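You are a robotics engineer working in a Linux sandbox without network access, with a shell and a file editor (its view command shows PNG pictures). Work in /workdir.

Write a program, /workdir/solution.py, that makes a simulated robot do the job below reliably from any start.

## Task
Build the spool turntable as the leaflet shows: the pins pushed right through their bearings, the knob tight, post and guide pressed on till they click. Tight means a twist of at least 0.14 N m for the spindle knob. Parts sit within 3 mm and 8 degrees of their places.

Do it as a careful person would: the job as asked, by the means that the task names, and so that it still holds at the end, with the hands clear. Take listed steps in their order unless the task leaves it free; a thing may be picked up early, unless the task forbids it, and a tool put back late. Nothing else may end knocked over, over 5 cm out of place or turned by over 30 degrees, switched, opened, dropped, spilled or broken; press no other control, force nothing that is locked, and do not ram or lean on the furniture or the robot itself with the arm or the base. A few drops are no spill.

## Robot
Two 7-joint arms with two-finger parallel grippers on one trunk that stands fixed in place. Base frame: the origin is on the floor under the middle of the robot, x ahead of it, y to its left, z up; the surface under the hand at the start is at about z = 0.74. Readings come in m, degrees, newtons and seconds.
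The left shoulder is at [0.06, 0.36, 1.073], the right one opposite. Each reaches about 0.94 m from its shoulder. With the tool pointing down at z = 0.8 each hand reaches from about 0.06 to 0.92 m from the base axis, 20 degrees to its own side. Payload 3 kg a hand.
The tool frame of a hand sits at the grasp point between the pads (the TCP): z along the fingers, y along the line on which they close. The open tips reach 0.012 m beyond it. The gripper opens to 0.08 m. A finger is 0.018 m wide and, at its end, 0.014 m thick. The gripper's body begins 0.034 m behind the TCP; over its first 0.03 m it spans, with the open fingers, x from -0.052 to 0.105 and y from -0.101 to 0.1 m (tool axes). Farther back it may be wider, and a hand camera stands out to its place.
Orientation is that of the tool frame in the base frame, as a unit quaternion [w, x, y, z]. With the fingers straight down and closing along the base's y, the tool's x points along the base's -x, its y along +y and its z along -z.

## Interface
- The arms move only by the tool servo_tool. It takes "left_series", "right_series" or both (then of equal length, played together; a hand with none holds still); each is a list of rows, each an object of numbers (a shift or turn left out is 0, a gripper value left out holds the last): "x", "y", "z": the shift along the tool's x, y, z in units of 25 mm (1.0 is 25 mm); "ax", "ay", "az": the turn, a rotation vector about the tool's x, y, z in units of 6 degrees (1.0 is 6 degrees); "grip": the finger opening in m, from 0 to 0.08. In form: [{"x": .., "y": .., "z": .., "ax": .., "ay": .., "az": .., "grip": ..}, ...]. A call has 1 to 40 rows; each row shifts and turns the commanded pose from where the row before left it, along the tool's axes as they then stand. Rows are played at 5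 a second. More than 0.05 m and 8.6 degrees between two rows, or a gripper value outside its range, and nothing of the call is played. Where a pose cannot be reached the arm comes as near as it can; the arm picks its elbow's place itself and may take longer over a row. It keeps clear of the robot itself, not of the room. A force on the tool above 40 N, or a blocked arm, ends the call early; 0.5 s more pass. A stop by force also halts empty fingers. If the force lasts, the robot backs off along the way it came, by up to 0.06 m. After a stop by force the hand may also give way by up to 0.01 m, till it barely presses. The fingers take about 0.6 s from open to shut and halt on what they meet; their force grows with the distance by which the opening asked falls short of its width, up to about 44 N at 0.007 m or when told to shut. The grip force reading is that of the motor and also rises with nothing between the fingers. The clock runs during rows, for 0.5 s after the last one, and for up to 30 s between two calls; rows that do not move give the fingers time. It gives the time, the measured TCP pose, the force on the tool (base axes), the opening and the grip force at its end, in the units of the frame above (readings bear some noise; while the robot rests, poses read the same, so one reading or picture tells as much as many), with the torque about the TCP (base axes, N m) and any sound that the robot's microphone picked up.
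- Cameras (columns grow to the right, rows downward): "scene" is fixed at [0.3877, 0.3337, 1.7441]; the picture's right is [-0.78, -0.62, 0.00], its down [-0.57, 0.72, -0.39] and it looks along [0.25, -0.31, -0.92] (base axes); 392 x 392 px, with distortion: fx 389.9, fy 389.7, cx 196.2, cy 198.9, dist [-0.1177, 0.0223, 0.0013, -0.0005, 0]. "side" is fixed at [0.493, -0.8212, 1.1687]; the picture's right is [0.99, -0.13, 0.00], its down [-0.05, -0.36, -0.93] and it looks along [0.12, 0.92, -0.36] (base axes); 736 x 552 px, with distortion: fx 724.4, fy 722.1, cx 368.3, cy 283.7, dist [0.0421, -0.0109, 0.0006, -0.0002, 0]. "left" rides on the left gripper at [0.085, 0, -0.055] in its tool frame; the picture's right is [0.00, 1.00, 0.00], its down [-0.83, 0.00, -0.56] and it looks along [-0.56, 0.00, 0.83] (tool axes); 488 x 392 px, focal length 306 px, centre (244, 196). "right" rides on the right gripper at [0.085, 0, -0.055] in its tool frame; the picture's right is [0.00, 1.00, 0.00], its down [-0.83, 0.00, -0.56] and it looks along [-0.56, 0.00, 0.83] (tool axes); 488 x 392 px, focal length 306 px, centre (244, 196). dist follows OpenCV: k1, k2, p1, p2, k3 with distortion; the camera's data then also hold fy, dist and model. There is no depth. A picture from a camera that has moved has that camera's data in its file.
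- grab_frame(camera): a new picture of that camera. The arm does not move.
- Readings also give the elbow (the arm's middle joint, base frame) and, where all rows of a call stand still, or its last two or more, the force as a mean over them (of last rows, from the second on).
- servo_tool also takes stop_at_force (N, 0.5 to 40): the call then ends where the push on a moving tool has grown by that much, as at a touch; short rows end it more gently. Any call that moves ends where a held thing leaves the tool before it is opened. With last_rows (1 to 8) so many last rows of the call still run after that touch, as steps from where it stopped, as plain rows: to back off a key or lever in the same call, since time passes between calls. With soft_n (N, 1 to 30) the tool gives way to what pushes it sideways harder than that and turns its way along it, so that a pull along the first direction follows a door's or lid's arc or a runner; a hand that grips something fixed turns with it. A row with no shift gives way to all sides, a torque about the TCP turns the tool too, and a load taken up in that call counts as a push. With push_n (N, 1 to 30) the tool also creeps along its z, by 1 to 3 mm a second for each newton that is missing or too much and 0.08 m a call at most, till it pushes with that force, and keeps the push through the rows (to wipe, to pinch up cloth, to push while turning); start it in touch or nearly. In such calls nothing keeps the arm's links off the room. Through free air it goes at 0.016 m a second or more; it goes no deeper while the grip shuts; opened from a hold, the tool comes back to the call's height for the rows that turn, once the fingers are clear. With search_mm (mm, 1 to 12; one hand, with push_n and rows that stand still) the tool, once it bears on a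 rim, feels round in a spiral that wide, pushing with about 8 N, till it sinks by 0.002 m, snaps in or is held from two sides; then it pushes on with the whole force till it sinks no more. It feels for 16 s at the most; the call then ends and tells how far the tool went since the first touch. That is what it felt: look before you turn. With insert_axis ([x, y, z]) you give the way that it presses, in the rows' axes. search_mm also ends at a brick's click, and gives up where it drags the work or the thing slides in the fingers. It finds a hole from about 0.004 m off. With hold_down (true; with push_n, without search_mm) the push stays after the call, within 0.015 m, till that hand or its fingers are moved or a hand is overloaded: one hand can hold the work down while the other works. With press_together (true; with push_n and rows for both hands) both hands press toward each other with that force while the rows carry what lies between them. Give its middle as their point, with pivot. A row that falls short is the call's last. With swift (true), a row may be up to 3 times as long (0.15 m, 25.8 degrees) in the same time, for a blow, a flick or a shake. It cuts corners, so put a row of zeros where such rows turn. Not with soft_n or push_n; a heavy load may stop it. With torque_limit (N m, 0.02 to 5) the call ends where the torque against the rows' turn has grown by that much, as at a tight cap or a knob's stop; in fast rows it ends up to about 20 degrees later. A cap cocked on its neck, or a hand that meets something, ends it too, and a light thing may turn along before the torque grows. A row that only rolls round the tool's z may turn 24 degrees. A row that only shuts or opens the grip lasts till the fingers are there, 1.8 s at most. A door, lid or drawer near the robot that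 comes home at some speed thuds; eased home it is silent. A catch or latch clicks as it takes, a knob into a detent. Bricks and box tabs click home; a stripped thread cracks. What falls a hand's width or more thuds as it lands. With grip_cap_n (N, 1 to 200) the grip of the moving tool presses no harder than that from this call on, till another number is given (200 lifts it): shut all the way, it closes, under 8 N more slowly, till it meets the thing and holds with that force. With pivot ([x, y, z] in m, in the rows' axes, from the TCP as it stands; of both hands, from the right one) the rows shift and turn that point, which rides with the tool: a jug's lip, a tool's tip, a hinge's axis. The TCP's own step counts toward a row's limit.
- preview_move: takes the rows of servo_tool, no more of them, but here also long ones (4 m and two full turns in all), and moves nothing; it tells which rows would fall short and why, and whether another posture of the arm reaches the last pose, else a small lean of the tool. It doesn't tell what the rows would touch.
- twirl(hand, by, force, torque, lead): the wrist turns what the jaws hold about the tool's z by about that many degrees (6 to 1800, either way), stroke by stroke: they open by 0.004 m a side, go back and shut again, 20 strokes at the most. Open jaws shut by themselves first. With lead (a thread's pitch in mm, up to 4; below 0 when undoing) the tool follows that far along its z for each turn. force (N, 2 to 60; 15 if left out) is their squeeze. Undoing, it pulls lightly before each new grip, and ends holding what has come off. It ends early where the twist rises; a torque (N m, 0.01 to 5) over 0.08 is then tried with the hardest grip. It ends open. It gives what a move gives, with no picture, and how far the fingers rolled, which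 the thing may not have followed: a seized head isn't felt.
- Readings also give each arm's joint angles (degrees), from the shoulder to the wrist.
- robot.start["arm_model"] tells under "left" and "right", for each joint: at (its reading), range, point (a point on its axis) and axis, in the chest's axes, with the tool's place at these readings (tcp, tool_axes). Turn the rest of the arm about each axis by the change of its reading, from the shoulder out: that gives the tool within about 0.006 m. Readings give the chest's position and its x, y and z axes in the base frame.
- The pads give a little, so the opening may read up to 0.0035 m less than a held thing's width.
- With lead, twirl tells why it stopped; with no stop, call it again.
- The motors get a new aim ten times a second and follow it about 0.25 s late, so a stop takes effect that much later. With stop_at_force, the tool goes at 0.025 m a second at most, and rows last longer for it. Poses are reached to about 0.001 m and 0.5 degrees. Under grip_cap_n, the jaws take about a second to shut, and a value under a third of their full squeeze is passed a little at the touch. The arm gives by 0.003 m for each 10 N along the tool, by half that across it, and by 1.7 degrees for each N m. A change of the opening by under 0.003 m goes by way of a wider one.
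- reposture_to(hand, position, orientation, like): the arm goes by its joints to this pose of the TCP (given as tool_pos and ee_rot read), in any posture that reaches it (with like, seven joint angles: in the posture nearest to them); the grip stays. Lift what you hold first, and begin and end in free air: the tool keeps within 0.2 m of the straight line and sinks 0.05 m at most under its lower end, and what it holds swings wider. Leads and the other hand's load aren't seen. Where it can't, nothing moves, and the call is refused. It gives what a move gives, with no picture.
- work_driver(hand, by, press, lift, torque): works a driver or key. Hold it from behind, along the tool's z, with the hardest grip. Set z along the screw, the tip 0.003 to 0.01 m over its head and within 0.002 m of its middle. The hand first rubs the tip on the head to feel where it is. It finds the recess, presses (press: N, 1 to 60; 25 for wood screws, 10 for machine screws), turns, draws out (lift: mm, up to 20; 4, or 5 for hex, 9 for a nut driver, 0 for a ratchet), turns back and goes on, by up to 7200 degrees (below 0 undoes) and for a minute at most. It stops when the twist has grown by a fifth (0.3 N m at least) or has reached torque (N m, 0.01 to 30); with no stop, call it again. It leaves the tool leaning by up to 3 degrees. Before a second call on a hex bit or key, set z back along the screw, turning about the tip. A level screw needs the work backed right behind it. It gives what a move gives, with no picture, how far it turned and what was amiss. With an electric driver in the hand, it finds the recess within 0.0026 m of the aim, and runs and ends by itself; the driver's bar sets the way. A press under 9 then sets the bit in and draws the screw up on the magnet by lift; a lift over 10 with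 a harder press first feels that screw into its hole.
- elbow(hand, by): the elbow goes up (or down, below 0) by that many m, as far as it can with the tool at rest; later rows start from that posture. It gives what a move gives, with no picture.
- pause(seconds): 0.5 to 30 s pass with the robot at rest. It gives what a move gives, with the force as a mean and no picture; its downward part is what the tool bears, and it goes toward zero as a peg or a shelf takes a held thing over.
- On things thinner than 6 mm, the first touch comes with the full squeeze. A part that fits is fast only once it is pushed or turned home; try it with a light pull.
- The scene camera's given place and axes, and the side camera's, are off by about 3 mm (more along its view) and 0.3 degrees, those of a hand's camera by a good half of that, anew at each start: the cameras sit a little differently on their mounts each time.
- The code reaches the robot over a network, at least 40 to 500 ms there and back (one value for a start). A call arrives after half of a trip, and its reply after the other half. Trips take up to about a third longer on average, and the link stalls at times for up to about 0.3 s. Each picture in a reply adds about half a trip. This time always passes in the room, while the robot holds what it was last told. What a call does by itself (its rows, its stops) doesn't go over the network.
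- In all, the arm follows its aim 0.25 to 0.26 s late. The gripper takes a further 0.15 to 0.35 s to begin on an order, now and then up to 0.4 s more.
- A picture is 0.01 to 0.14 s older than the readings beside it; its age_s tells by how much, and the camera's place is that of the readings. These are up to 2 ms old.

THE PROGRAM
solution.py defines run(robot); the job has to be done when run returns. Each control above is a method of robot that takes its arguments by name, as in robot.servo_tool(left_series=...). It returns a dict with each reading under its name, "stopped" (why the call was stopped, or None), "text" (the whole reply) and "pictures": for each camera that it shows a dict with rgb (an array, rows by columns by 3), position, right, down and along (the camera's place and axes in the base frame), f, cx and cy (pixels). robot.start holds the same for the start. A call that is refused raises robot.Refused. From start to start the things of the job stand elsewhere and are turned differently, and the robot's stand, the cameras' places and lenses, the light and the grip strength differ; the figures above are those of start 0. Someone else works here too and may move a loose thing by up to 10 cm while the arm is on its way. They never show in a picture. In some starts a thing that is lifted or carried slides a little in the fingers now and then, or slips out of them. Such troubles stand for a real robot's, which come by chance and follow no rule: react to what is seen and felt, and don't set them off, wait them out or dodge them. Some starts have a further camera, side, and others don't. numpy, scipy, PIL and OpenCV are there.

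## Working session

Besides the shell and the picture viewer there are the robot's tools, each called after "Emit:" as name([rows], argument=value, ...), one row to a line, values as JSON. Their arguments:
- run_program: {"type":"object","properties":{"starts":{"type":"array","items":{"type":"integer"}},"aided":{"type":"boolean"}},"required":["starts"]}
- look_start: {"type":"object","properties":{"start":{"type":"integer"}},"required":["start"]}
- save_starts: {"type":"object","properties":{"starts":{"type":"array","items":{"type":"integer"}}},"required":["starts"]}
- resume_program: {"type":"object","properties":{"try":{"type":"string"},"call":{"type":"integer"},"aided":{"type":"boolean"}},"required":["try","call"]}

Start 0 reads:
time_s: 0.0
left_tool_pos: [0.4328, 0.318, 0.9856]
left_ee_rot: [0.0, 0.0, 1.0, 0.0]
left_wrist_force: [0.3, 0.3, 0.1]
left_torque: [0.01, 0.0, -0.01]
left_width: 0.0801
left_grasp_force: 0.0
left_joint angles: [2.2, -23.3, 4.5, 156.5, 2.4, 46.7, 4.6]
left_elbow: [0.0105, 0.3566, 1.3985]
right_tool_pos: [0.5167, -0.1053, 0.989]
right_ee_rot: [0.0, 0.0, 1.0, 0.0]
right_wrist_force: [0.7, -1.0, -0.1]
right_torque: [0.01, 0.01, 0.01]
right_width: 0.0801
right_grasp_force: 0.0
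right_joint angles: [24.7, 1.6, 4.4, 129.5, -0.2, 48.9, 29.2]
right_elbow: [0.1386, -0.3158, 1.3898]
chest position: [-0.0001, 0.0001, 1.073]
chest axes: [[1.0, 0.0004, 0.0], [-0.0004, 1.0, 0.0], [0.0, 0.0, 1.0]]
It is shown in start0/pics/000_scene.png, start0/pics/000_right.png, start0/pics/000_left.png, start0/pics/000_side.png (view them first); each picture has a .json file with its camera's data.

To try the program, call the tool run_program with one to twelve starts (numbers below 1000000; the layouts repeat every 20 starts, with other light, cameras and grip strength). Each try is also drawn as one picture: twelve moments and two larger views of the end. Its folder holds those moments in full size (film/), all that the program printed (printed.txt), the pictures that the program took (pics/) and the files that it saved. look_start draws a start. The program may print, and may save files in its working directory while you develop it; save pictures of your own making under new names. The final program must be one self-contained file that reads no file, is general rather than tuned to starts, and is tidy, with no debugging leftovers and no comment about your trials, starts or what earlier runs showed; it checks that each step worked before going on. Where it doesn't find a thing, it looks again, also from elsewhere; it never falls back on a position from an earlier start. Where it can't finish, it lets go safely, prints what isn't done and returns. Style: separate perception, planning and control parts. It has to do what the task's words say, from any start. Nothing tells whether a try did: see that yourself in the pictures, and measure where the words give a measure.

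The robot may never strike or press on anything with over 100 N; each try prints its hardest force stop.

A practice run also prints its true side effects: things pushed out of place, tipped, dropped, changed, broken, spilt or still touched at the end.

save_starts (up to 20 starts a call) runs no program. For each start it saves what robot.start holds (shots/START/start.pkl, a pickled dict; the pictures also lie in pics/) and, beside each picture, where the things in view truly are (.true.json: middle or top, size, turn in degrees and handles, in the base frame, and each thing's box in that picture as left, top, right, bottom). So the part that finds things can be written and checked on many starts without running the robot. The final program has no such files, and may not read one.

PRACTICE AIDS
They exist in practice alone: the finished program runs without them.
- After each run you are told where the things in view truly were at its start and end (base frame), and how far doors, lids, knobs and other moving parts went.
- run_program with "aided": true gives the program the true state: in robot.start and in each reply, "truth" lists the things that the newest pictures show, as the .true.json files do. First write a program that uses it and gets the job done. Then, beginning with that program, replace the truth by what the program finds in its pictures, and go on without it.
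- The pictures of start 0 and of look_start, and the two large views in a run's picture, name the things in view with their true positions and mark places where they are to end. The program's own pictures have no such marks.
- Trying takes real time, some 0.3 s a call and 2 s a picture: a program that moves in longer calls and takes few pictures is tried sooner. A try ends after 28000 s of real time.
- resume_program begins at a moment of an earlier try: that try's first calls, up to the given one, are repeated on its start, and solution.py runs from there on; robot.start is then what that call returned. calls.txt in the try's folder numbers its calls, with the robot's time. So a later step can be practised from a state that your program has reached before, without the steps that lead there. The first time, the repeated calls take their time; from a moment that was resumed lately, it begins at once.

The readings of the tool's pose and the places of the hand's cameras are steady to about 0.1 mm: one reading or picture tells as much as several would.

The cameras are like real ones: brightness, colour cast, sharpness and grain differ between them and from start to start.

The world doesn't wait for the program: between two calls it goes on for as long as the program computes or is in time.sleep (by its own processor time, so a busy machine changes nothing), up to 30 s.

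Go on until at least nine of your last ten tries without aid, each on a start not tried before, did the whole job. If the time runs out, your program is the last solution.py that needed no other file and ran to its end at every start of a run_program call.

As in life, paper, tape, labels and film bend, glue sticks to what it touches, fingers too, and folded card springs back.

```bash
cd /workdir; ls -laR . | head -50; cat start0/pics/*.json; nproc; free -g; python3 -V; pip list 2>/dev/null
```

```text
.:
total 16
drwxr-xr-x  4 agent agent 4096 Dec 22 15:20 .
drwxr-xr-x 22 root  root  4096 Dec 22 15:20 ..
drwxr-xr-x  2 agent agent 4096 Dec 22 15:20 pics
drwxr-xr-x  3 agent agent 4096 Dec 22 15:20 start0

./pics:
total 8
drwxr-xr-x 2 agent agent 4096 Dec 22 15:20 .
drwxr-xr-x 4 agent agent 4096 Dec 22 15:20 ..

./start0:
total 12
drwxr-xr-x 3 agent agent 4096 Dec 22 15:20 .
drwxr-xr-x 4 agent agent 4096 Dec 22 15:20 ..
drwxr-xr-x 2 agent agent 4096 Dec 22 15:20 pics

./start0/pics:
total 1204
drwxr-xr-x 2 agent agent   4096 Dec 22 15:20 .
drwxr-xr-x 3 agent agent   4096 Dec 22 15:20 ..
-rw-r--r-- 1 agent agent    192 Jan  1  1970 000_left.json
-rw-r--r-- 1 agent agent 226351 Jan  1  1970 000_left.png
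-rw-r--r-- 1 agent agent    193 Jan  1  1970 000_right.json
-rw-r--r-- 1 agent agent 226233 Jan  1  1970 000_right.png
-rw-r--r-- 1 agent agent    277 Jan  1  1970 000_scene.json
-rw-r--r-- 1 agent agent 231014 Jan  1  1970 000_scene.png
-rw-r--r-- 1 agent agent    276 Jan  1  1970 000_side.json
-rw-r--r-- 1 agent agent 514378 Jan  1  1970 000_side.png
{"position": [0.347, 0.317, 1.0405], "right": [-0.0001, 1.0, 0.0017], "down": [0.827, -0.0009, 0.5623], "along": [0.5623, 0.0015, -0.827], "f": 306.0, "cx": 244.0, "cy": 196.0, "age_s": 0.043}{"position": [0.4319, -0.1059, 1.0438], "right": [0.0001, 1.0, 0.0015], "down": [0.8272, -0.001, 0.562], "along": [0.562, 0.0012, -0.8272], "f": 306.0, "cx": 244.0, "cy": 196.0, "age_s": 0.029}{"position": [0.3877, 0.3337, 1.7441], "right": [-0.7807, -0.625, 0.0], "down": [-0.5746, 0.7177, -0.3934], "along": [0.2459, -0.3071, -0.9194], "f": 389.9, "cx": 196.2, "cy": 198.9, "fy": 389.7, "dist": [-0.1177, 0.0223, 0.0013, -0.0005, 0], "model": "radial", "age_s": 0.058}{"position": [0.493, -0.8212, 1.1687], "right": [0.9916, -0.1294, 0.0], "down": [-0.0469, -0.3593, -0.932], "along": [0.1206, 0.9242, -0.3624], "f": 724.4, "cx": 368.3, "cy": 283.7, "fy": 722.1, "dist": [0.0421, -0.0109, 0.0006, -0.0002, 0], "model": "radial", "age_s": 0.047}2
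               total        used        free      shared  buff/cache   available
Mem:               3           0           3           0           0           3
Swap:              0           0           0
Python 3.13.15
```

View /workdir/start0/pics/000_scene.png

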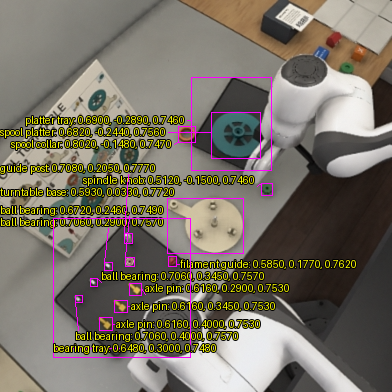

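View /workdir/start0/pics/000_right.png

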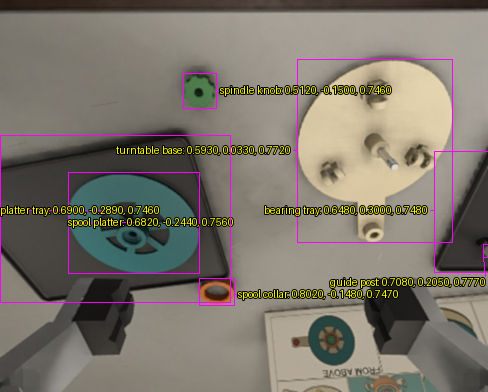

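View /workdir/start0/pics/000_left.png

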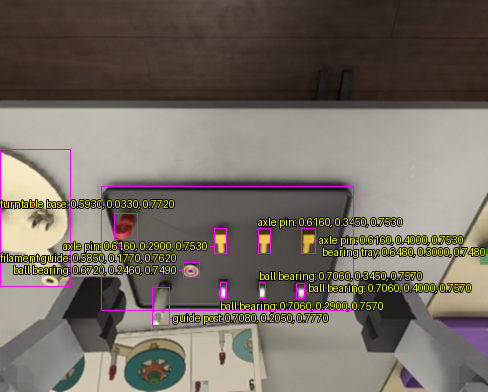

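View /workdir/start0/pics/000_side.png

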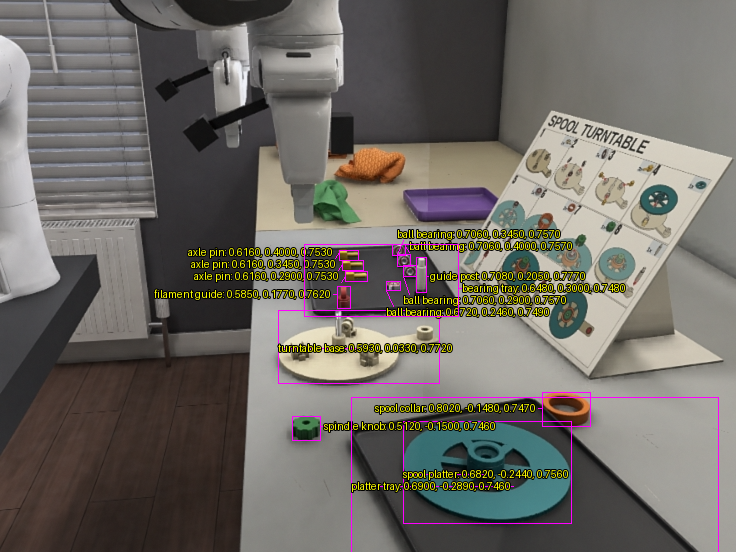

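Emit:
save_starts(starts=[0,1,2,3,4,5,6,7,8,9,10,11,12,13,14,15,16,17,18,19])

```text
shots/0: start.pkl, pics/000_scene.true.json, pics/000_right.true.json, pics/000_left.true.json, pics/000_side.true.json
shots/1: start.pkl, pics/000_scene.true.json, pics/000_right.true.json, pics/000_left.true.json, pics/000_side.true.json
shots/2: start.pkl, pics/000_scene.true.json, pics/000_right.true.json, pics/000_left.true.json, pics/000_side.true.json
shots/3: start.pkl, pics/000_scene.true.json, pics/000_right.true.json, pics/000_left.true.json, pics/000_side.true.json
shots/4: start.pkl, pics/000_scene.true.json, pics/000_right.true.json, pics/000_left.true.json, pics/000_side.true.json
shots/5: start.pkl, pics/000_scene.true.json, pics/000_right.true.json, pics/000_left.true.json, pics/000_side.true.json
shots/6: start.pkl, pics/000_scene.true.json, pics/000_right.true.json, pics/000_left.true.json, pics/000_side.true.json
shots/7: start.pkl, pics/000_scene.true.json, pics/000_right.true.json, pics/000_left.true.json, pics/000_side.true.json
shots/8: start.pkl, pics/000_scene.true.json, pics/000_right.true.json, pics/000_left.true.json, pics/000_side.true.json
shots/9: start.pkl, pics/000_scene.true.json, pics/000_right.true.json, pics/000_left.true.json, pics/000_side.true.json
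shots/10: start.pkl, pics/000_scene.true.json, pics/000_right.true.json, pics/000_left.true.json, pics/000_side.true.json
shots/11: start.pkl, pics/000_scene.true.json, pics/000_right.true.json, pics/000_left.true.json, pics/000_side.true.json
shots/12: start.pkl, pics/000_scene.true.json, pics/000_right.true.json, pics/000_left.true.json, pics/000_side.true.json
shots/13: start.pkl, pics/000_scene.true.json, pics/000_right.true.json, pics/000_left.true.json, pics/000_side.true.json
shots/14: start.pkl, pics/000_scene.true.json, pics/000_right.true.json, pics/000_left.true.json, pics/000_side.true.json
shots/15: start.pkl, pics/000_scene.true.json, pics/000_right.true.json, pics/000_left.true.json, pics/000_side.true.json
shots/16: start.pkl, pics/000_scene.true.json, pics/000_right.true.json, pics/000_left.true.json, pics/000_side.true.json
shots/17: start.pkl, pics/000_scene.true.json, pics/000_right.true.json, pics/000_left.true.json, pics/000_side.true.json
shots/18: start.pkl, pics/000_scene.true.json, pics/000_right.true.json, pics/000_left.true.json, pics/000_side.true.json
shots/19: start.pkl, pics/000_scene.true.json, pics/000_right.true.json, pics/000_left.true.json, pics/000_side.true.json
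```

```bash
cd /workdir; ls -R shots | head -40; cat shots/0/pics/*scene.true.json; python3 -c "
import cv2,scipy,numpy,PIL;print(cv2.__version__,scipy.__version__,numpy.__version__,PIL.__version__)"; python3 -c "import matplotlib"; python3 -c "import torch"; python3 -c "import sklearn"; which gcc g++
```

```text
shots:
0
1
10
11
12
13
14
15
16
17
18
19
2
3
4
5
6
7
8
9

shots/0:
pics
start.pkl

shots/0/pics:
000_left.json
000_left.png
000_left.true.json
000_right.json
000_right.png
000_right.true.json
000_scene.json
000_scene.png
000_scene.true.json
000_side.json
000_side.png
000_side.true.json

{"time_s": 0.0, "things": [{"name": "turntable base", "centre": [0.593, 0.033, 0.772], "size": [0.216, 0.152, 0.065], "yaw": 12.0, "tilt": 0, "foot_top_z": [0.74, 0.805], "box": [167, 198, 243, 253]}, {"name": "ball bearing", "centre": [0.706, 0.4, 0.757], "size": [0.022, 0.022, 0.007], "yaw": 0.0, "tilt": 90, "foot_top_z": [0.745, 0.769], "box": [75, 295, 82, 302]}, {"name": "axle pin", "centre": [0.616, 0.4, 0.753], "size": [0.014, 0.014, 0.035], "yaw": -180.0, "tilt": 90, "foot_top_z": [0.746, 0.76], "box": [99, 317, 112, 330]}, {"name": "ball bearing", "centre": [0.706, 0.345, 0.757], "size": [0.022, 0.022, 0.007], "yaw": 0.0, "tilt": 90, "foot_top_z": [0.745, 0.769], "box": [90, 278, 97, 286]}, {"name": "axle pin", "centre": [0.616, 0.345, 0.753], "size": [0.014, 0.014, 0.035], "yaw": -180.0, "tilt": 90, "foot_top_z": [0.746, 0.76], "box": [114, 300, 127, 312]}, {"name": "ball bearing", "centre": [0.706, 0.29, 0.757], "size": [0.022, 0.022, 0.007], "yaw": 0.0, "tilt": 90, "foot_top_z": [0.745, 0.769], "box": [104, 262, 112, 270]}, {"name": "axle pin", "centre": [0.616, 0.29, 0.753], "size": [0.014, 0.014, 0.035], "yaw": -180.0, "tilt": 90, "foot_top_z": [0.746, 0.76], "box":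 [129, 283, 141, 295]}, {"name": "spool platter", "centre": [0.682, -0.244, 0.756], "size": [0.16, 0.158, 0.02], "yaw": -79.0, "tilt": 0, "foot_top_z": [0.746, 0.766], "box": [211, 112, 260, 158]}, {"name": "ball bearing", "centre": [0.672, 0.246, 0.749], "size": [0.022, 0.022, 0.007], "yaw": 132.0, "tilt": 0, "foot_top_z": [0.746, 0.753], "box": [125, 257, 134, 266]}, {"name": "spool collar", "centre": [0.802, -0.148, 0.747], "size": [0.051, 0.051, 0.014], "yaw": 106.0, "tilt": 0, "foot_top_z": [0.74, 0.754], "box": [178, 126, 195, 142]}, {"name": "spindle knob", "centre": [0.512, -0.15, 0.746], "size": [0.03, 0.03, 0.013], "yaw": -130.0, "tilt": 0, "foot_top_z": [0.74, 0.753], "box": [261, 183, 272, 195]}, {"name": "guide post", "centre": [0.708, 0.205, 0.777], "size": [0.015, 0.015, 0.063], "yaw": -90.0, "tilt": 0, "foot_top_z": [0.746, 0.809], "box": [124, 233, 132, 243]}, {"name": "filament guide", "centre": [0.585, 0.177, 0.762], "size": [0.019, 0.019, 0.032], "yaw": -4.0, "tilt": 0, "foot_top_z": [0.746, 0.778], "box": [168, 256, 176, 266]}, {"name": "bearing tray", "centre": [0.648, 0.3, 0.748], "size": [0.29, 0.22, 0.016], "yaw": -90.0, "tilt": 0, "foot_top_z": [0.74, 0.756], "box": [53, 218, 190, 357]}, {"name": "platter tray", "centre": [0.69, -0.289, 0.746], "size": [0.29, 0.22, 0.013], "yaw": -79.0, "tilt": 0, "foot_top_z": [0.74, 0.753], "box": [191, 77, 271, 170]}]}4.12.0 1.16.1 2.3.5 12.3.0Traceback (most recent call last):
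  File "<string>", line 1, in <module>
    import matplotlib
ModuleNotFoundError: No module named 'matplotlib'
Traceback (most recent call last):
  File "<string>", line 1, in <module>
    import torch
ModuleNotFoundError: No module named 'torch'
Traceback (most recent call last):
  File "<string>", line 1, in <module>
    import sklearn
ModuleNotFoundError: No module named 'sklearn'
which: no gcc in (/usr/local/sbin:/usr/local/bin:/usr/sbin:/usr/bin:/sbin:/bin)
which: no g++ in (/usr/local/sbin:/usr/local/bin:/usr/sbin:/usr/bin:/sbin:/bin)
```

```bash
cd /workdir; mkdir -p dev v; cat > dev/a.py <<'E'
import pickle,json,numpy as np,cv2,glob
for cam in ['scene','side','left','right']:
    ims=[]
    for s in range(20):
        d=pickle.load(open(f'shots/{s}/start.pkl','rb'))
        if cam in d['pictures']:
            im=d['pictures'][cam]['rgb'][:,:,::-1].copy()
        else: im=np.zeros((552,736,3),np.uint8)
        if cam=='side': im=cv2.resize(im,(490,368),interpolation=cv2.INTER_AREA)
        cv2.putText(im,str(s),(5,20),0,0.7,(0,255,255),2)
        ims.append(im)
    n=5 if cam=='scene' else 4
    cv2.imwrite(f'v/all_{cam}.png',np.vstack([np.hstack(ims[i:i+n]) for i in range(0,20,n)]))
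d=pickle.load(open(f'shots/0/start.pkl','rb'))
for k,v in d.items():
    if k!='pictures': print(k,v)
for s in range(20):
    d=pickle.load(open(f'shots/{s}/start.pkl','rb'))
    T={}
    for f in glob.glob(f'shots/{s}/pics/*.true.json'):
        for t in json.load(open(f))['things']:
            T[(t['name'],tuple(t['centre']))]=t
    print(s,list(d['pictures']),d['left_tool_pos'],d['right_tool_pos'],d['chest position'],d['pictures']['scene']['position'])
    if s<6:
      for k in sorted(T): t=T[k];print('   ',t['name'],t['centre'],t['size'],t['yaw'],t['tilt'],t['foot_top_z'])
E
python3 dev/a.py
```

```text
stopped None
text time_s: 0.0
left_tool_pos: [0.4328, 0.318, 0.9856]
left_ee_rot: [0.0, 0.0, 1.0, 0.0]
left_wrist_force: [0.3, 0.3, 0.1]
left_torque: [0.01, 0.0, -0.01]
left_width: 0.0801
left_grasp_force: 0.0
left_joint angles: [2.2, -23.3, 4.5, 156.5, 2.4, 46.7, 4.6]
left_elbow: [0.0105, 0.3566, 1.3985]
right_tool_pos: [0.5167, -0.1053, 0.989]
right_ee_rot: [0.0, 0.0, 1.0, 0.0]
right_wrist_force: [0.7, -1.0, -0.1]
right_torque: [0.01, 0.01, 0.01]
right_width: 0.0801
right_grasp_force: 0.0
right_joint angles: [24.7, 1.6, 4.4, 129.5, -0.2, 48.9, 29.2]
right_elbow: [0.1386, -0.3158, 1.3898]
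chest position: [-0.0001, 0.0001, 1.073]
chest axes: [[1.0, 0.0004, 0.0], [-0.0004, 1.0, 0.0], [0.0, 0.0, 1.0]]
time_s 0.0
left_tool_pos [0.4328, 0.318, 0.9856]
left_ee_rot [0.0, 0.0, 1.0, 0.0]
left_wrist_force [0.3, 0.3, 0.1]
left_torque [0.01, 0.0, -0.01]
left_width 0.0801
left_grasp_force 0.0
left_joint angles [2.2, -23.3, 4.5, 156.5, 2.4, 46.7, 4.6]
left_elbow [0.0105, 0.3566, 1.3985]
right_tool_pos [0.5167, -0.1053, 0.989]
right_ee_rot [0.0, 0.0, 1.0, 0.0]
right_wrist_force [0.7, -1.0, -0.1]
right_torque [0.01, 0.01, 0.01]
right_width 0.0801
right_grasp_force 0.0
right_joint angles [24.7, 1.6, 4.4, 129.5, -0.2, 48.9, 29.2]
right_elbow [0.1386, -0.3158, 1.3898]
chest position [-0.0001, 0.0001, 1.073]
chest axes [[1.0, 0.0004, 0.0], [-0.0004, 1.0, 0.0], [0.0, 0.0, 1.0]]
arm_model {'left': {'at': [2.19, -23.28, 4.46, 156.5, 2.42, 46.74, 4.65], 'range': [[-164.0, 164.0], [-99.0, 99.0], [-164.0, 164.0], [6.0, 174.0], [-164.0, 164.0], [-33.0, 179.0], [-209.0, 119.0]], 'point': [[0.06, 0.36, 0.0], [0.06, 0.36, 0.0], [-0.0648, 0.3648, 0.2903], [0.0105, 0.3555, 0.3228], [0.3452, 0.3249, 0.1196], [0.3452, 0.3249, 0.1196], [0.4329, 0.3178, 0.0126]], 'axis': [[0.0, 0.0, -1.0], [0.0382, 0.9993, 0.0], [0.3949, -0.0151, -0.9186], [0.1094, 0.9935, 0.0307], [-0.7259, 0.0588, 0.6853], [0.0807, 0.9967, 0.0], [0.0001, 0.0, 1.0]], 'slides': [False, False, False, False, False, False, False], 'tcp': [0.4329, 0.3178, -0.0874], 'tool_axes': [[-1.0, -0.0004, 0.0001], [-0.0004, 1.0, 0.0], [-0.0001, 0.0, -1.0]]}, 'right': {'at': [24.72, 1.6, 4.43, 129.55, -0.17, 48.86, 29.23], 'range': [[-164.0, 164.0], [-99.0, 99.0], [-164.0, 164.0], [6.0, 174.0], [-164.0, 164.0], [-33.0, 179.0], [-209.0, 119.0]], 'point': [[0.06, -0.36, 0.0], [0.06, -0.36, 0.0], [0.068, -0.3563, 0.3159], [0.14, -0.3161, 0.3136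], [0.4398, -0.1485, 0.1231], [0.4398, -0.1485, 0.1231], [0.5166, -0.1055, 0.0161]], 'axis': [[0.0, 0.0, 1.0], [-0.4181, 0.9084, 0.0], [0.0254, 0.0117, 0.9996], [-0.487, 0.8734, 0.0022], [0.6571, 0.368, -0.6579], [-0.4886, 0.8725, 0.0], [-0.0001, -0.0001, -1.0]], 'slides': [False, False, False, False, False, False, False], 'tcp': [0.5166, -0.1055, -0.0839], 'tool_axes': [[-1.0, -0.0003, 0.0001], [-0.0003, 1.0, -0.0001], [-0.0001, -0.0001, -1.0]]}}
0 ['scene', 'right', 'left', 'side'] [0.4328, 0.318, 0.9856] [0.5167, -0.1053, 0.989] [-0.0001, 0.0001, 1.073] [0.3877 0.3337 1.7441]
    axle pin [0.616, 0.29, 0.753] [0.014, 0.014, 0.035] -180.0 90 [0.746, 0.76]
    axle pin [0.616, 0.345, 0.753] [0.014, 0.014, 0.035] -180.0 90 [0.746, 0.76]
    axle pin [0.616, 0.4, 0.753] [0.014, 0.014, 0.035] -180.0 90 [0.746, 0.76]
    ball bearing [0.672, 0.246, 0.749] [0.022, 0.022, 0.007] 132.0 0 [0.746, 0.753]
    ball bearing [0.706, 0.29, 0.757] [0.022, 0.022, 0.007] 0.0 90 [0.745, 0.769]
    ball bearing [0.706, 0.345, 0.757] [0.022, 0.022, 0.007] 0.0 90 [0.745, 0.769]
    ball bearing [0.706, 0.4, 0.757] [0.022, 0.022, 0.007] 0.0 90 [0.745, 0.769]
    bearing tray [0.648, 0.3, 0.748] [0.29, 0.22, 0.016] -90.0 0 [0.74, 0.756]
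    filament guide [0.585, 0.177, 0.762] [0.019, 0.019, 0.032] -4.0 0 [0.746, 0.778]
    guide post [0.708, 0.205, 0.777] [0.015, 0.015, 0.063] -90.0 0 [0.746, 0.809]
    platter tray [0.69, -0.289, 0.746] [0.29, 0.22, 0.013] -79.0 0 [0.74, 0.753]
    spindle knob [0.512, -0.15, 0.746] [0.03, 0.03, 0.013] -130.0 0 [0.74, 0.753]
    spool collar [0.802, -0.148, 0.747] [0.051, 0.051, 0.014] 106.0 0 [0.74, 0.754]
    spool platter [0.682, -0.244, 0.756] [0.16, 0.158, 0.02] -79.0 0 [0.746, 0.766]
    turntable base [0.593, 0.033, 0.772] [0.216, 0.152, 0.065] 12.0 0 [0.74, 0.805]
1 ['scene', 'right', 'left', 'side'] [0.5128, 0.2588, 1.0036] [0.646, -0.2018, 1.0776] [-0.0, 0.0, 1.073] [ 0.1508 -0.0296  1.7807]
    axle pin [0.466, 0.24, 0.753] [0.014, 0.014, 0.035] -180.0 90 [0.746, 0.76]
    axle pin [0.466, 0.295, 0.753] [0.014, 0.014, 0.035] -180.0 90 [0.746, 0.76]
    axle pin [0.466, 0.35, 0.753] [0.014, 0.014, 0.035] -180.0 90 [0.746, 0.76]
    ball bearing [0.51, 0.2, 0.749] [0.022, 0.022, 0.007] -90.0 0 [0.746, 0.753]
    ball bearing [0.556, 0.24, 0.757] [0.022, 0.022, 0.007] 0.0 90 [0.745, 0.769]
    ball bearing [0.556, 0.295, 0.757] [0.022, 0.022, 0.007] 0.0 90 [0.745, 0.769]
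    ball bearing [0.556, 0.35, 0.757] [0.022, 0.022, 0.007] 0.0 90 [0.745, 0.769]
    bearing tray [0.498, 0.25, 0.748] [0.29, 0.22, 0.016] -90.0 0 [0.74, 0.756]
    filament guide [0.346, 0.124, 0.756] [0.019, 0.019, 0.032] -9.0 0 [0.74, 0.772]
    guide post [0.558, 0.155, 0.777] [0.015, 0.015, 0.063] -90.0 0 [0.746, 0.809]
    platter tray [0.499, -0.326, 0.746] [0.29, 0.22, 0.013] -97.0 0 [0.74, 0.753]
    spindle knob [0.408, -0.399, 0.752] [0.03, 0.03, 0.013] -96.0 0 [0.746, 0.759]
    spool collar [0.496, -0.432, 0.753] [0.051, 0.051, 0.014] 118.0 0 [0.746, 0.76]
    spool platter [0.484, -0.273, 0.756] [0.16, 0.158, 0.02] 170.0 0 [0.746, 0.766]
    turntable base [0.572, -0.044, 0.772] [0.216, 0.152, 0.065] -89.0 0 [0.74, 0.805]
    turntable leaflet [0.796, -0.063, 0.873] [0.42, 0.193, 0.265] -84.0 0 [0.74, 1.005]
2 ['scene', 'right', 'left', 'side'] [0.382, 0.359, 1.0421] [0.5888, -0.0274, 1.0293] [-0.0001, 0.0001, 1.0731] [0.4229 0.6806 1.667 ]
    axle pin [0.554, 0.401, 0.753] [0.014, 0.014, 0.035] 174.0 90 [0.746, 0.76]
    axle pin [0.56, 0.456, 0.753] [0.014, 0.014, 0.035] 174.0 90 [0.746, 0.76]
    axle pin [0.565, 0.51, 0.753] [0.014, 0.014, 0.035] 174.0 90 [0.746, 0.76]
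    ball bearing [0.583, 0.338, 0.749] [0.022, 0.022, 0.007] 84.0 0 [0.746, 0.753]
    ball bearing [0.644, 0.391, 0.757] [0.022, 0.022, 0.007] -6.0 90 [0.745, 0.769]
    ball bearing [0.649, 0.446, 0.757] [0.022, 0.022, 0.007] -6.0 90 [0.745, 0.769]
    ball bearing [0.655, 0.501, 0.757] [0.022, 0.022, 0.007] -6.0 90 [0.745, 0.769]
    bearing tray [0.586, 0.407, 0.748] [0.29, 0.22, 0.016] -96.0 0 [0.74, 0.756]
    filament guide [0.492, 0.181, 0.756] [0.019, 0.019, 0.032] -132.0 0 [0.74, 0.772]
    guide post [0.636, 0.307, 0.777] [0.015, 0.015, 0.063] -96.0 0 [0.746, 0.809]
    platter tray [0.62, -0.163, 0.746] [0.29, 0.22, 0.013] -87.0 0 [0.74, 0.753]
    spindle knob [0.459, -0.063, 0.746] [0.03, 0.03, 0.013] -69.0 0 [0.74, 0.753]
    spool collar [0.586, -0.405, 0.747] [0.051, 0.051, 0.014] -50.0 0 [0.74, 0.754]
    spool platter [0.618, -0.118, 0.756] [0.16, 0.158, 0.02] -87.0 0 [0.746, 0.766]
    turntable base [0.6, 0.124, 0.772] [0.216, 0.152, 0.065] -92.0 0 [0.74, 0.805]
    turntable leaflet [0.929, 0.174, 0.873] [0.42, 0.193, 0.265] -75.0 0 [0.74, 1.005]
3 ['scene', 'right', 'left', 'side'] [0.5502, 0.328, 1.0277] [0.5556, -0.1729, 0.999] [-0.0001, -0.0001, 1.073] [0.9252 0.2809 1.6634]
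    axle pin [0.438, 0.298, 0.753] [0.014, 0.014, 0.035] 174.0 90 [0.746, 0.76]
    axle pin [0.444, 0.353, 0.753] [0.014, 0.014, 0.035] 174.0 90 [0.746, 0.76]
    axle pin [0.449, 0.407, 0.753] [0.014, 0.014, 0.035] 174.0 90 [0.746, 0.76]
    ball bearing [0.478, 0.254, 0.749] [0.022, 0.022, 0.007] -96.0 0 [0.746, 0.753]
    ball bearing [0.528, 0.289, 0.757] [0.022, 0.022, 0.007] -6.0 90 [0.745, 0.769]
    ball bearing [0.533, 0.344, 0.757] [0.022, 0.022, 0.007] -6.0 90 [0.745, 0.769]
    ball bearing [0.539, 0.399, 0.757] [0.022, 0.022, 0.007] -6.0 90 [0.745, 0.769]
    bearing tray [0.471, 0.305, 0.748] [0.29, 0.22, 0.016] -96.0 0 [0.74, 0.756]
    filament guide [0.426, 0.179, 0.762] [0.019, 0.019, 0.032] 160.0 0 [0.746, 0.778]
    guide post [0.521, 0.204, 0.777] [0.015, 0.015, 0.063] -96.0 0 [0.746, 0.809]
    platter tray [0.498, -0.28, 0.746] [0.29, 0.22, 0.013] -90.0 0 [0.74, 0.753]
    spindle knob [0.363, -0.287, 0.746] [0.03, 0.03, 0.013] 21.0 0 [0.74, 0.753]
    spool collar [0.508, -0.394, 0.753] [0.051, 0.051, 0.014] 178.0 0 [0.746, 0.76]
    spool platter [0.498, -0.235, 0.756] [0.16, 0.158, 0.02] -90.0 0 [0.746, 0.766]
    turntable base [0.535, 0.011, 0.772] [0.216, 0.152, 0.065] 30.0 0 [0.74, 0.805]
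    turntable leaflet [0.835, 0.098, 0.873] [0.42, 0.193, 0.265] -85.0 0 [0.74, 1.005]
4 ['scene', 'right', 'left', 'side'] [0.3988, 0.4002, 0.9867] [0.6297, 0.0079, 1.0801] [-0.0001, 0.0002, 1.0729] [0.335  0.3609 1.8345]
    axle pin [0.559, 0.444, 0.753] [0.014, 0.014, 0.035] -180.0 90 [0.746, 0.76]
    axle pin [0.559, 0.499, 0.753] [0.014, 0.014, 0.035] -180.0 90 [0.746, 0.76]
    axle pin [0.559, 0.554, 0.753] [0.014, 0.014, 0.035] -180.0 90 [0.746, 0.76]
    ball bearing [0.612, 0.398, 0.749] [0.022, 0.022, 0.007] -36.0 0 [0.746, 0.753]
    ball bearing [0.649, 0.445, 0.757] [0.022, 0.022, 0.007] 0.0 90 [0.745, 0.769]
    ball bearing [0.649, 0.5, 0.757] [0.022, 0.022, 0.007] 0.0 90 [0.745, 0.769]
    ball bearing [0.649, 0.555, 0.757] [0.022, 0.022, 0.007] 0.0 90 [0.745, 0.769]
    bearing tray [0.591, 0.454, 0.748] [0.29, 0.22, 0.016] -90.0 0 [0.74, 0.756]
    filament guide [0.579, 0.354, 0.762] [0.019, 0.019, 0.032] 77.0 0 [0.746, 0.778]
    guide post [0.651, 0.36, 0.777] [0.015, 0.015, 0.063] -90.0 0 [0.746, 0.809]
    platter tray [0.594, -0.079, 0.746] [0.29, 0.22, 0.013] -103.0 0 [0.74, 0.753]
    spindle knob [0.559, -0.198, 0.752] [0.03, 0.03, 0.013] -83.0 0 [0.746, 0.759]
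    spool collar [0.77, -0.2, 0.747] [0.051, 0.051, 0.014] 69.0 0 [0.74, 0.754]
    spool platter [0.604, -0.035, 0.756] [0.16, 0.158, 0.02] -103.0 0 [0.746, 0.766]
    turntable base [0.536, 0.199, 0.772] [0.216, 0.152, 0.065] -4.0 0 [0.74, 0.805]
    turntable leaflet [0.895, 0.207, 0.873] [0.42, 0.193, 0.265] -98.0 0 [0.74, 1.005]
5 ['scene', 'right', 'left', 'side'] [0.6106, 0.3304, 1.0125] [0.5763, -0.2178, 1.0839] [0.0001, -0.0, 1.073] [0.6424 1.2236 1.2826]
    axle pin [0.566, 0.29, 0.753] [0.014, 0.014, 0.035] -180.0 90 [0.746, 0.76]
    axle pin [0.566, 0.345, 0.753] [0.014, 0.014, 0.035] -180.0 90 [0.746, 0.76]
    axle pin [0.566, 0.4, 0.753] [0.014, 0.014, 0.035] -180.0 90 [0.746, 0.76]
    ball bearing [0.61, 0.25, 0.749] [0.022, 0.022, 0.007] -90.0 0 [0.746, 0.753]
    ball bearing [0.656, 0.29, 0.757] [0.022, 0.022, 0.007] 0.0 90 [0.745, 0.769]
    ball bearing [0.656, 0.345, 0.757] [0.022, 0.022, 0.007] 0.0 90 [0.745, 0.769]
    ball bearing [0.656, 0.4, 0.757] [0.022, 0.022, 0.007] 0.0 90 [0.745, 0.769]
    bearing tray [0.598, 0.3, 0.748] [0.29, 0.22, 0.016] -90.0 0 [0.74, 0.756]
    filament guide [0.428, 0.067, 0.756] [0.019, 0.019, 0.032] -16.0 0 [0.74, 0.772]
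    guide post [0.658, 0.205, 0.777] [0.015, 0.015, 0.063] -90.0 0 [0.746, 0.809]
    platter tray [0.608, -0.266, 0.746] [0.29, 0.22, 0.013] -95.0 0 [0.74, 0.753]
    spindle knob [0.564, -0.327, 0.752] [0.03, 0.03, 0.013] -89.0 0 [0.746, 0.759]
    spool collar [0.679, -0.451, 0.747] [0.051, 0.051, 0.014] 80.0 0 [0.74, 0.754]
    spool platter [0.612, -0.221, 0.756] [0.16, 0.158, 0.02] -95.0 0 [0.746, 0.766]
    turntable base [0.609, 0.021, 0.772] [0.216, 0.152, 0.065] 168.0 0 [0.74, 0.805]
6 ['scene', 'right', 'left', 'side'] [0.5679, 0.3137, 1.0242] [0.5486, -0.147, 1.0304] [0.0, 0.0, 1.073] [0.071  0.1647 1.8125]
7 ['scene', 'right', 'left', 'side'] [0.5364, 0.1979, 1.0815] [0.5001, -0.2003, 1.0623] [-0.0001, 0.0001, 1.073] [0.2322 0.7732 1.2017]
8 ['scene', 'right', 'left', 'side'] [0.3694, 0.3896, 1.0638] [0.6352, -0.1058, 1.0588] [-0.0002, -0.0, 1.0729] [0.5776 0.6897 1.5979]
9 ['scene', 'right', 'left', 'side'] [0.5149, 0.323, 1.0681] [0.4814, -0.061, 1.0243] [-0.0001, 0.0001, 1.073] [0.9962 0.3037 1.6636]
10 ['scene', 'right', 'left', 'side'] [0.5504, 0.3066, 1.0843] [0.5402, -0.2008, 1.0358] [-0.0001, 0.0001, 1.073] [0.9875 0.6769 1.4513]
11 ['scene', 'right', 'left', 'side'] [0.3962, 0.3805, 1.0544] [0.5378, 0.0053, 1.0203] [0.0001, 0.0, 1.073] [0.3538 0.9125 1.935 ]
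12 ['scene', 'right', 'left', 'side'] [0.4988, 0.3182, 1.0537] [0.5441, -0.1551, 1.0883] [-0.0001, -0.0001, 1.0731] [0.9521 0.7136 1.4339]
13 ['scene', 'right', 'left', 'side'] [0.4844, 0.4632, 1.0587] [0.4786, -0.0788, 1.0004] [0.0, -0.0, 1.073] [0.0189 0.744  1.3904]
14 ['scene', 'right', 'left', 'side'] [0.4543, 0.2747, 1.0172] [0.6464, -0.1896, 0.9847] [0.0, -0.0, 1.073] [0.6978 0.7552 1.4066]
15 ['scene', 'right', 'left', 'side'] [0.5138, 0.4016, 1.0017] [0.4795, -0.0744, 1.0371] [0.0001, -0.0002, 1.0729] [-0.0889  1.1385  1.2684]
16 ['scene', 'right', 'left', 'side'] [0.533, 0.3489, 1.0142] [0.4061, -0.06, 1.0798] [0.0, 0.0003, 1.0731] [0.8069 0.4332 1.6815]
17 ['scene', 'right', 'left', 'side'] [0.4512, 0.3107, 0.9958] [0.6664, -0.1065, 1.0792] [-0.0001, 0.0, 1.0731] [0.2746 0.8888 1.8483]
18 ['scene', 'right', 'left', 'side'] [0.5357, 0.3163, 1.0221] [0.6635, -0.1559, 1.0248] [0.0001, -0.0, 1.0728] [0.9936 0.5071 1.5288]
19 ['scene', 'right', 'left', 'side'] [0.4565, 0.3674, 1.0716] [0.4077, -0.048, 1.0588] [-0.0, -0.0, 1.0731] [-0.0855  0.5933  1.437 ]
```

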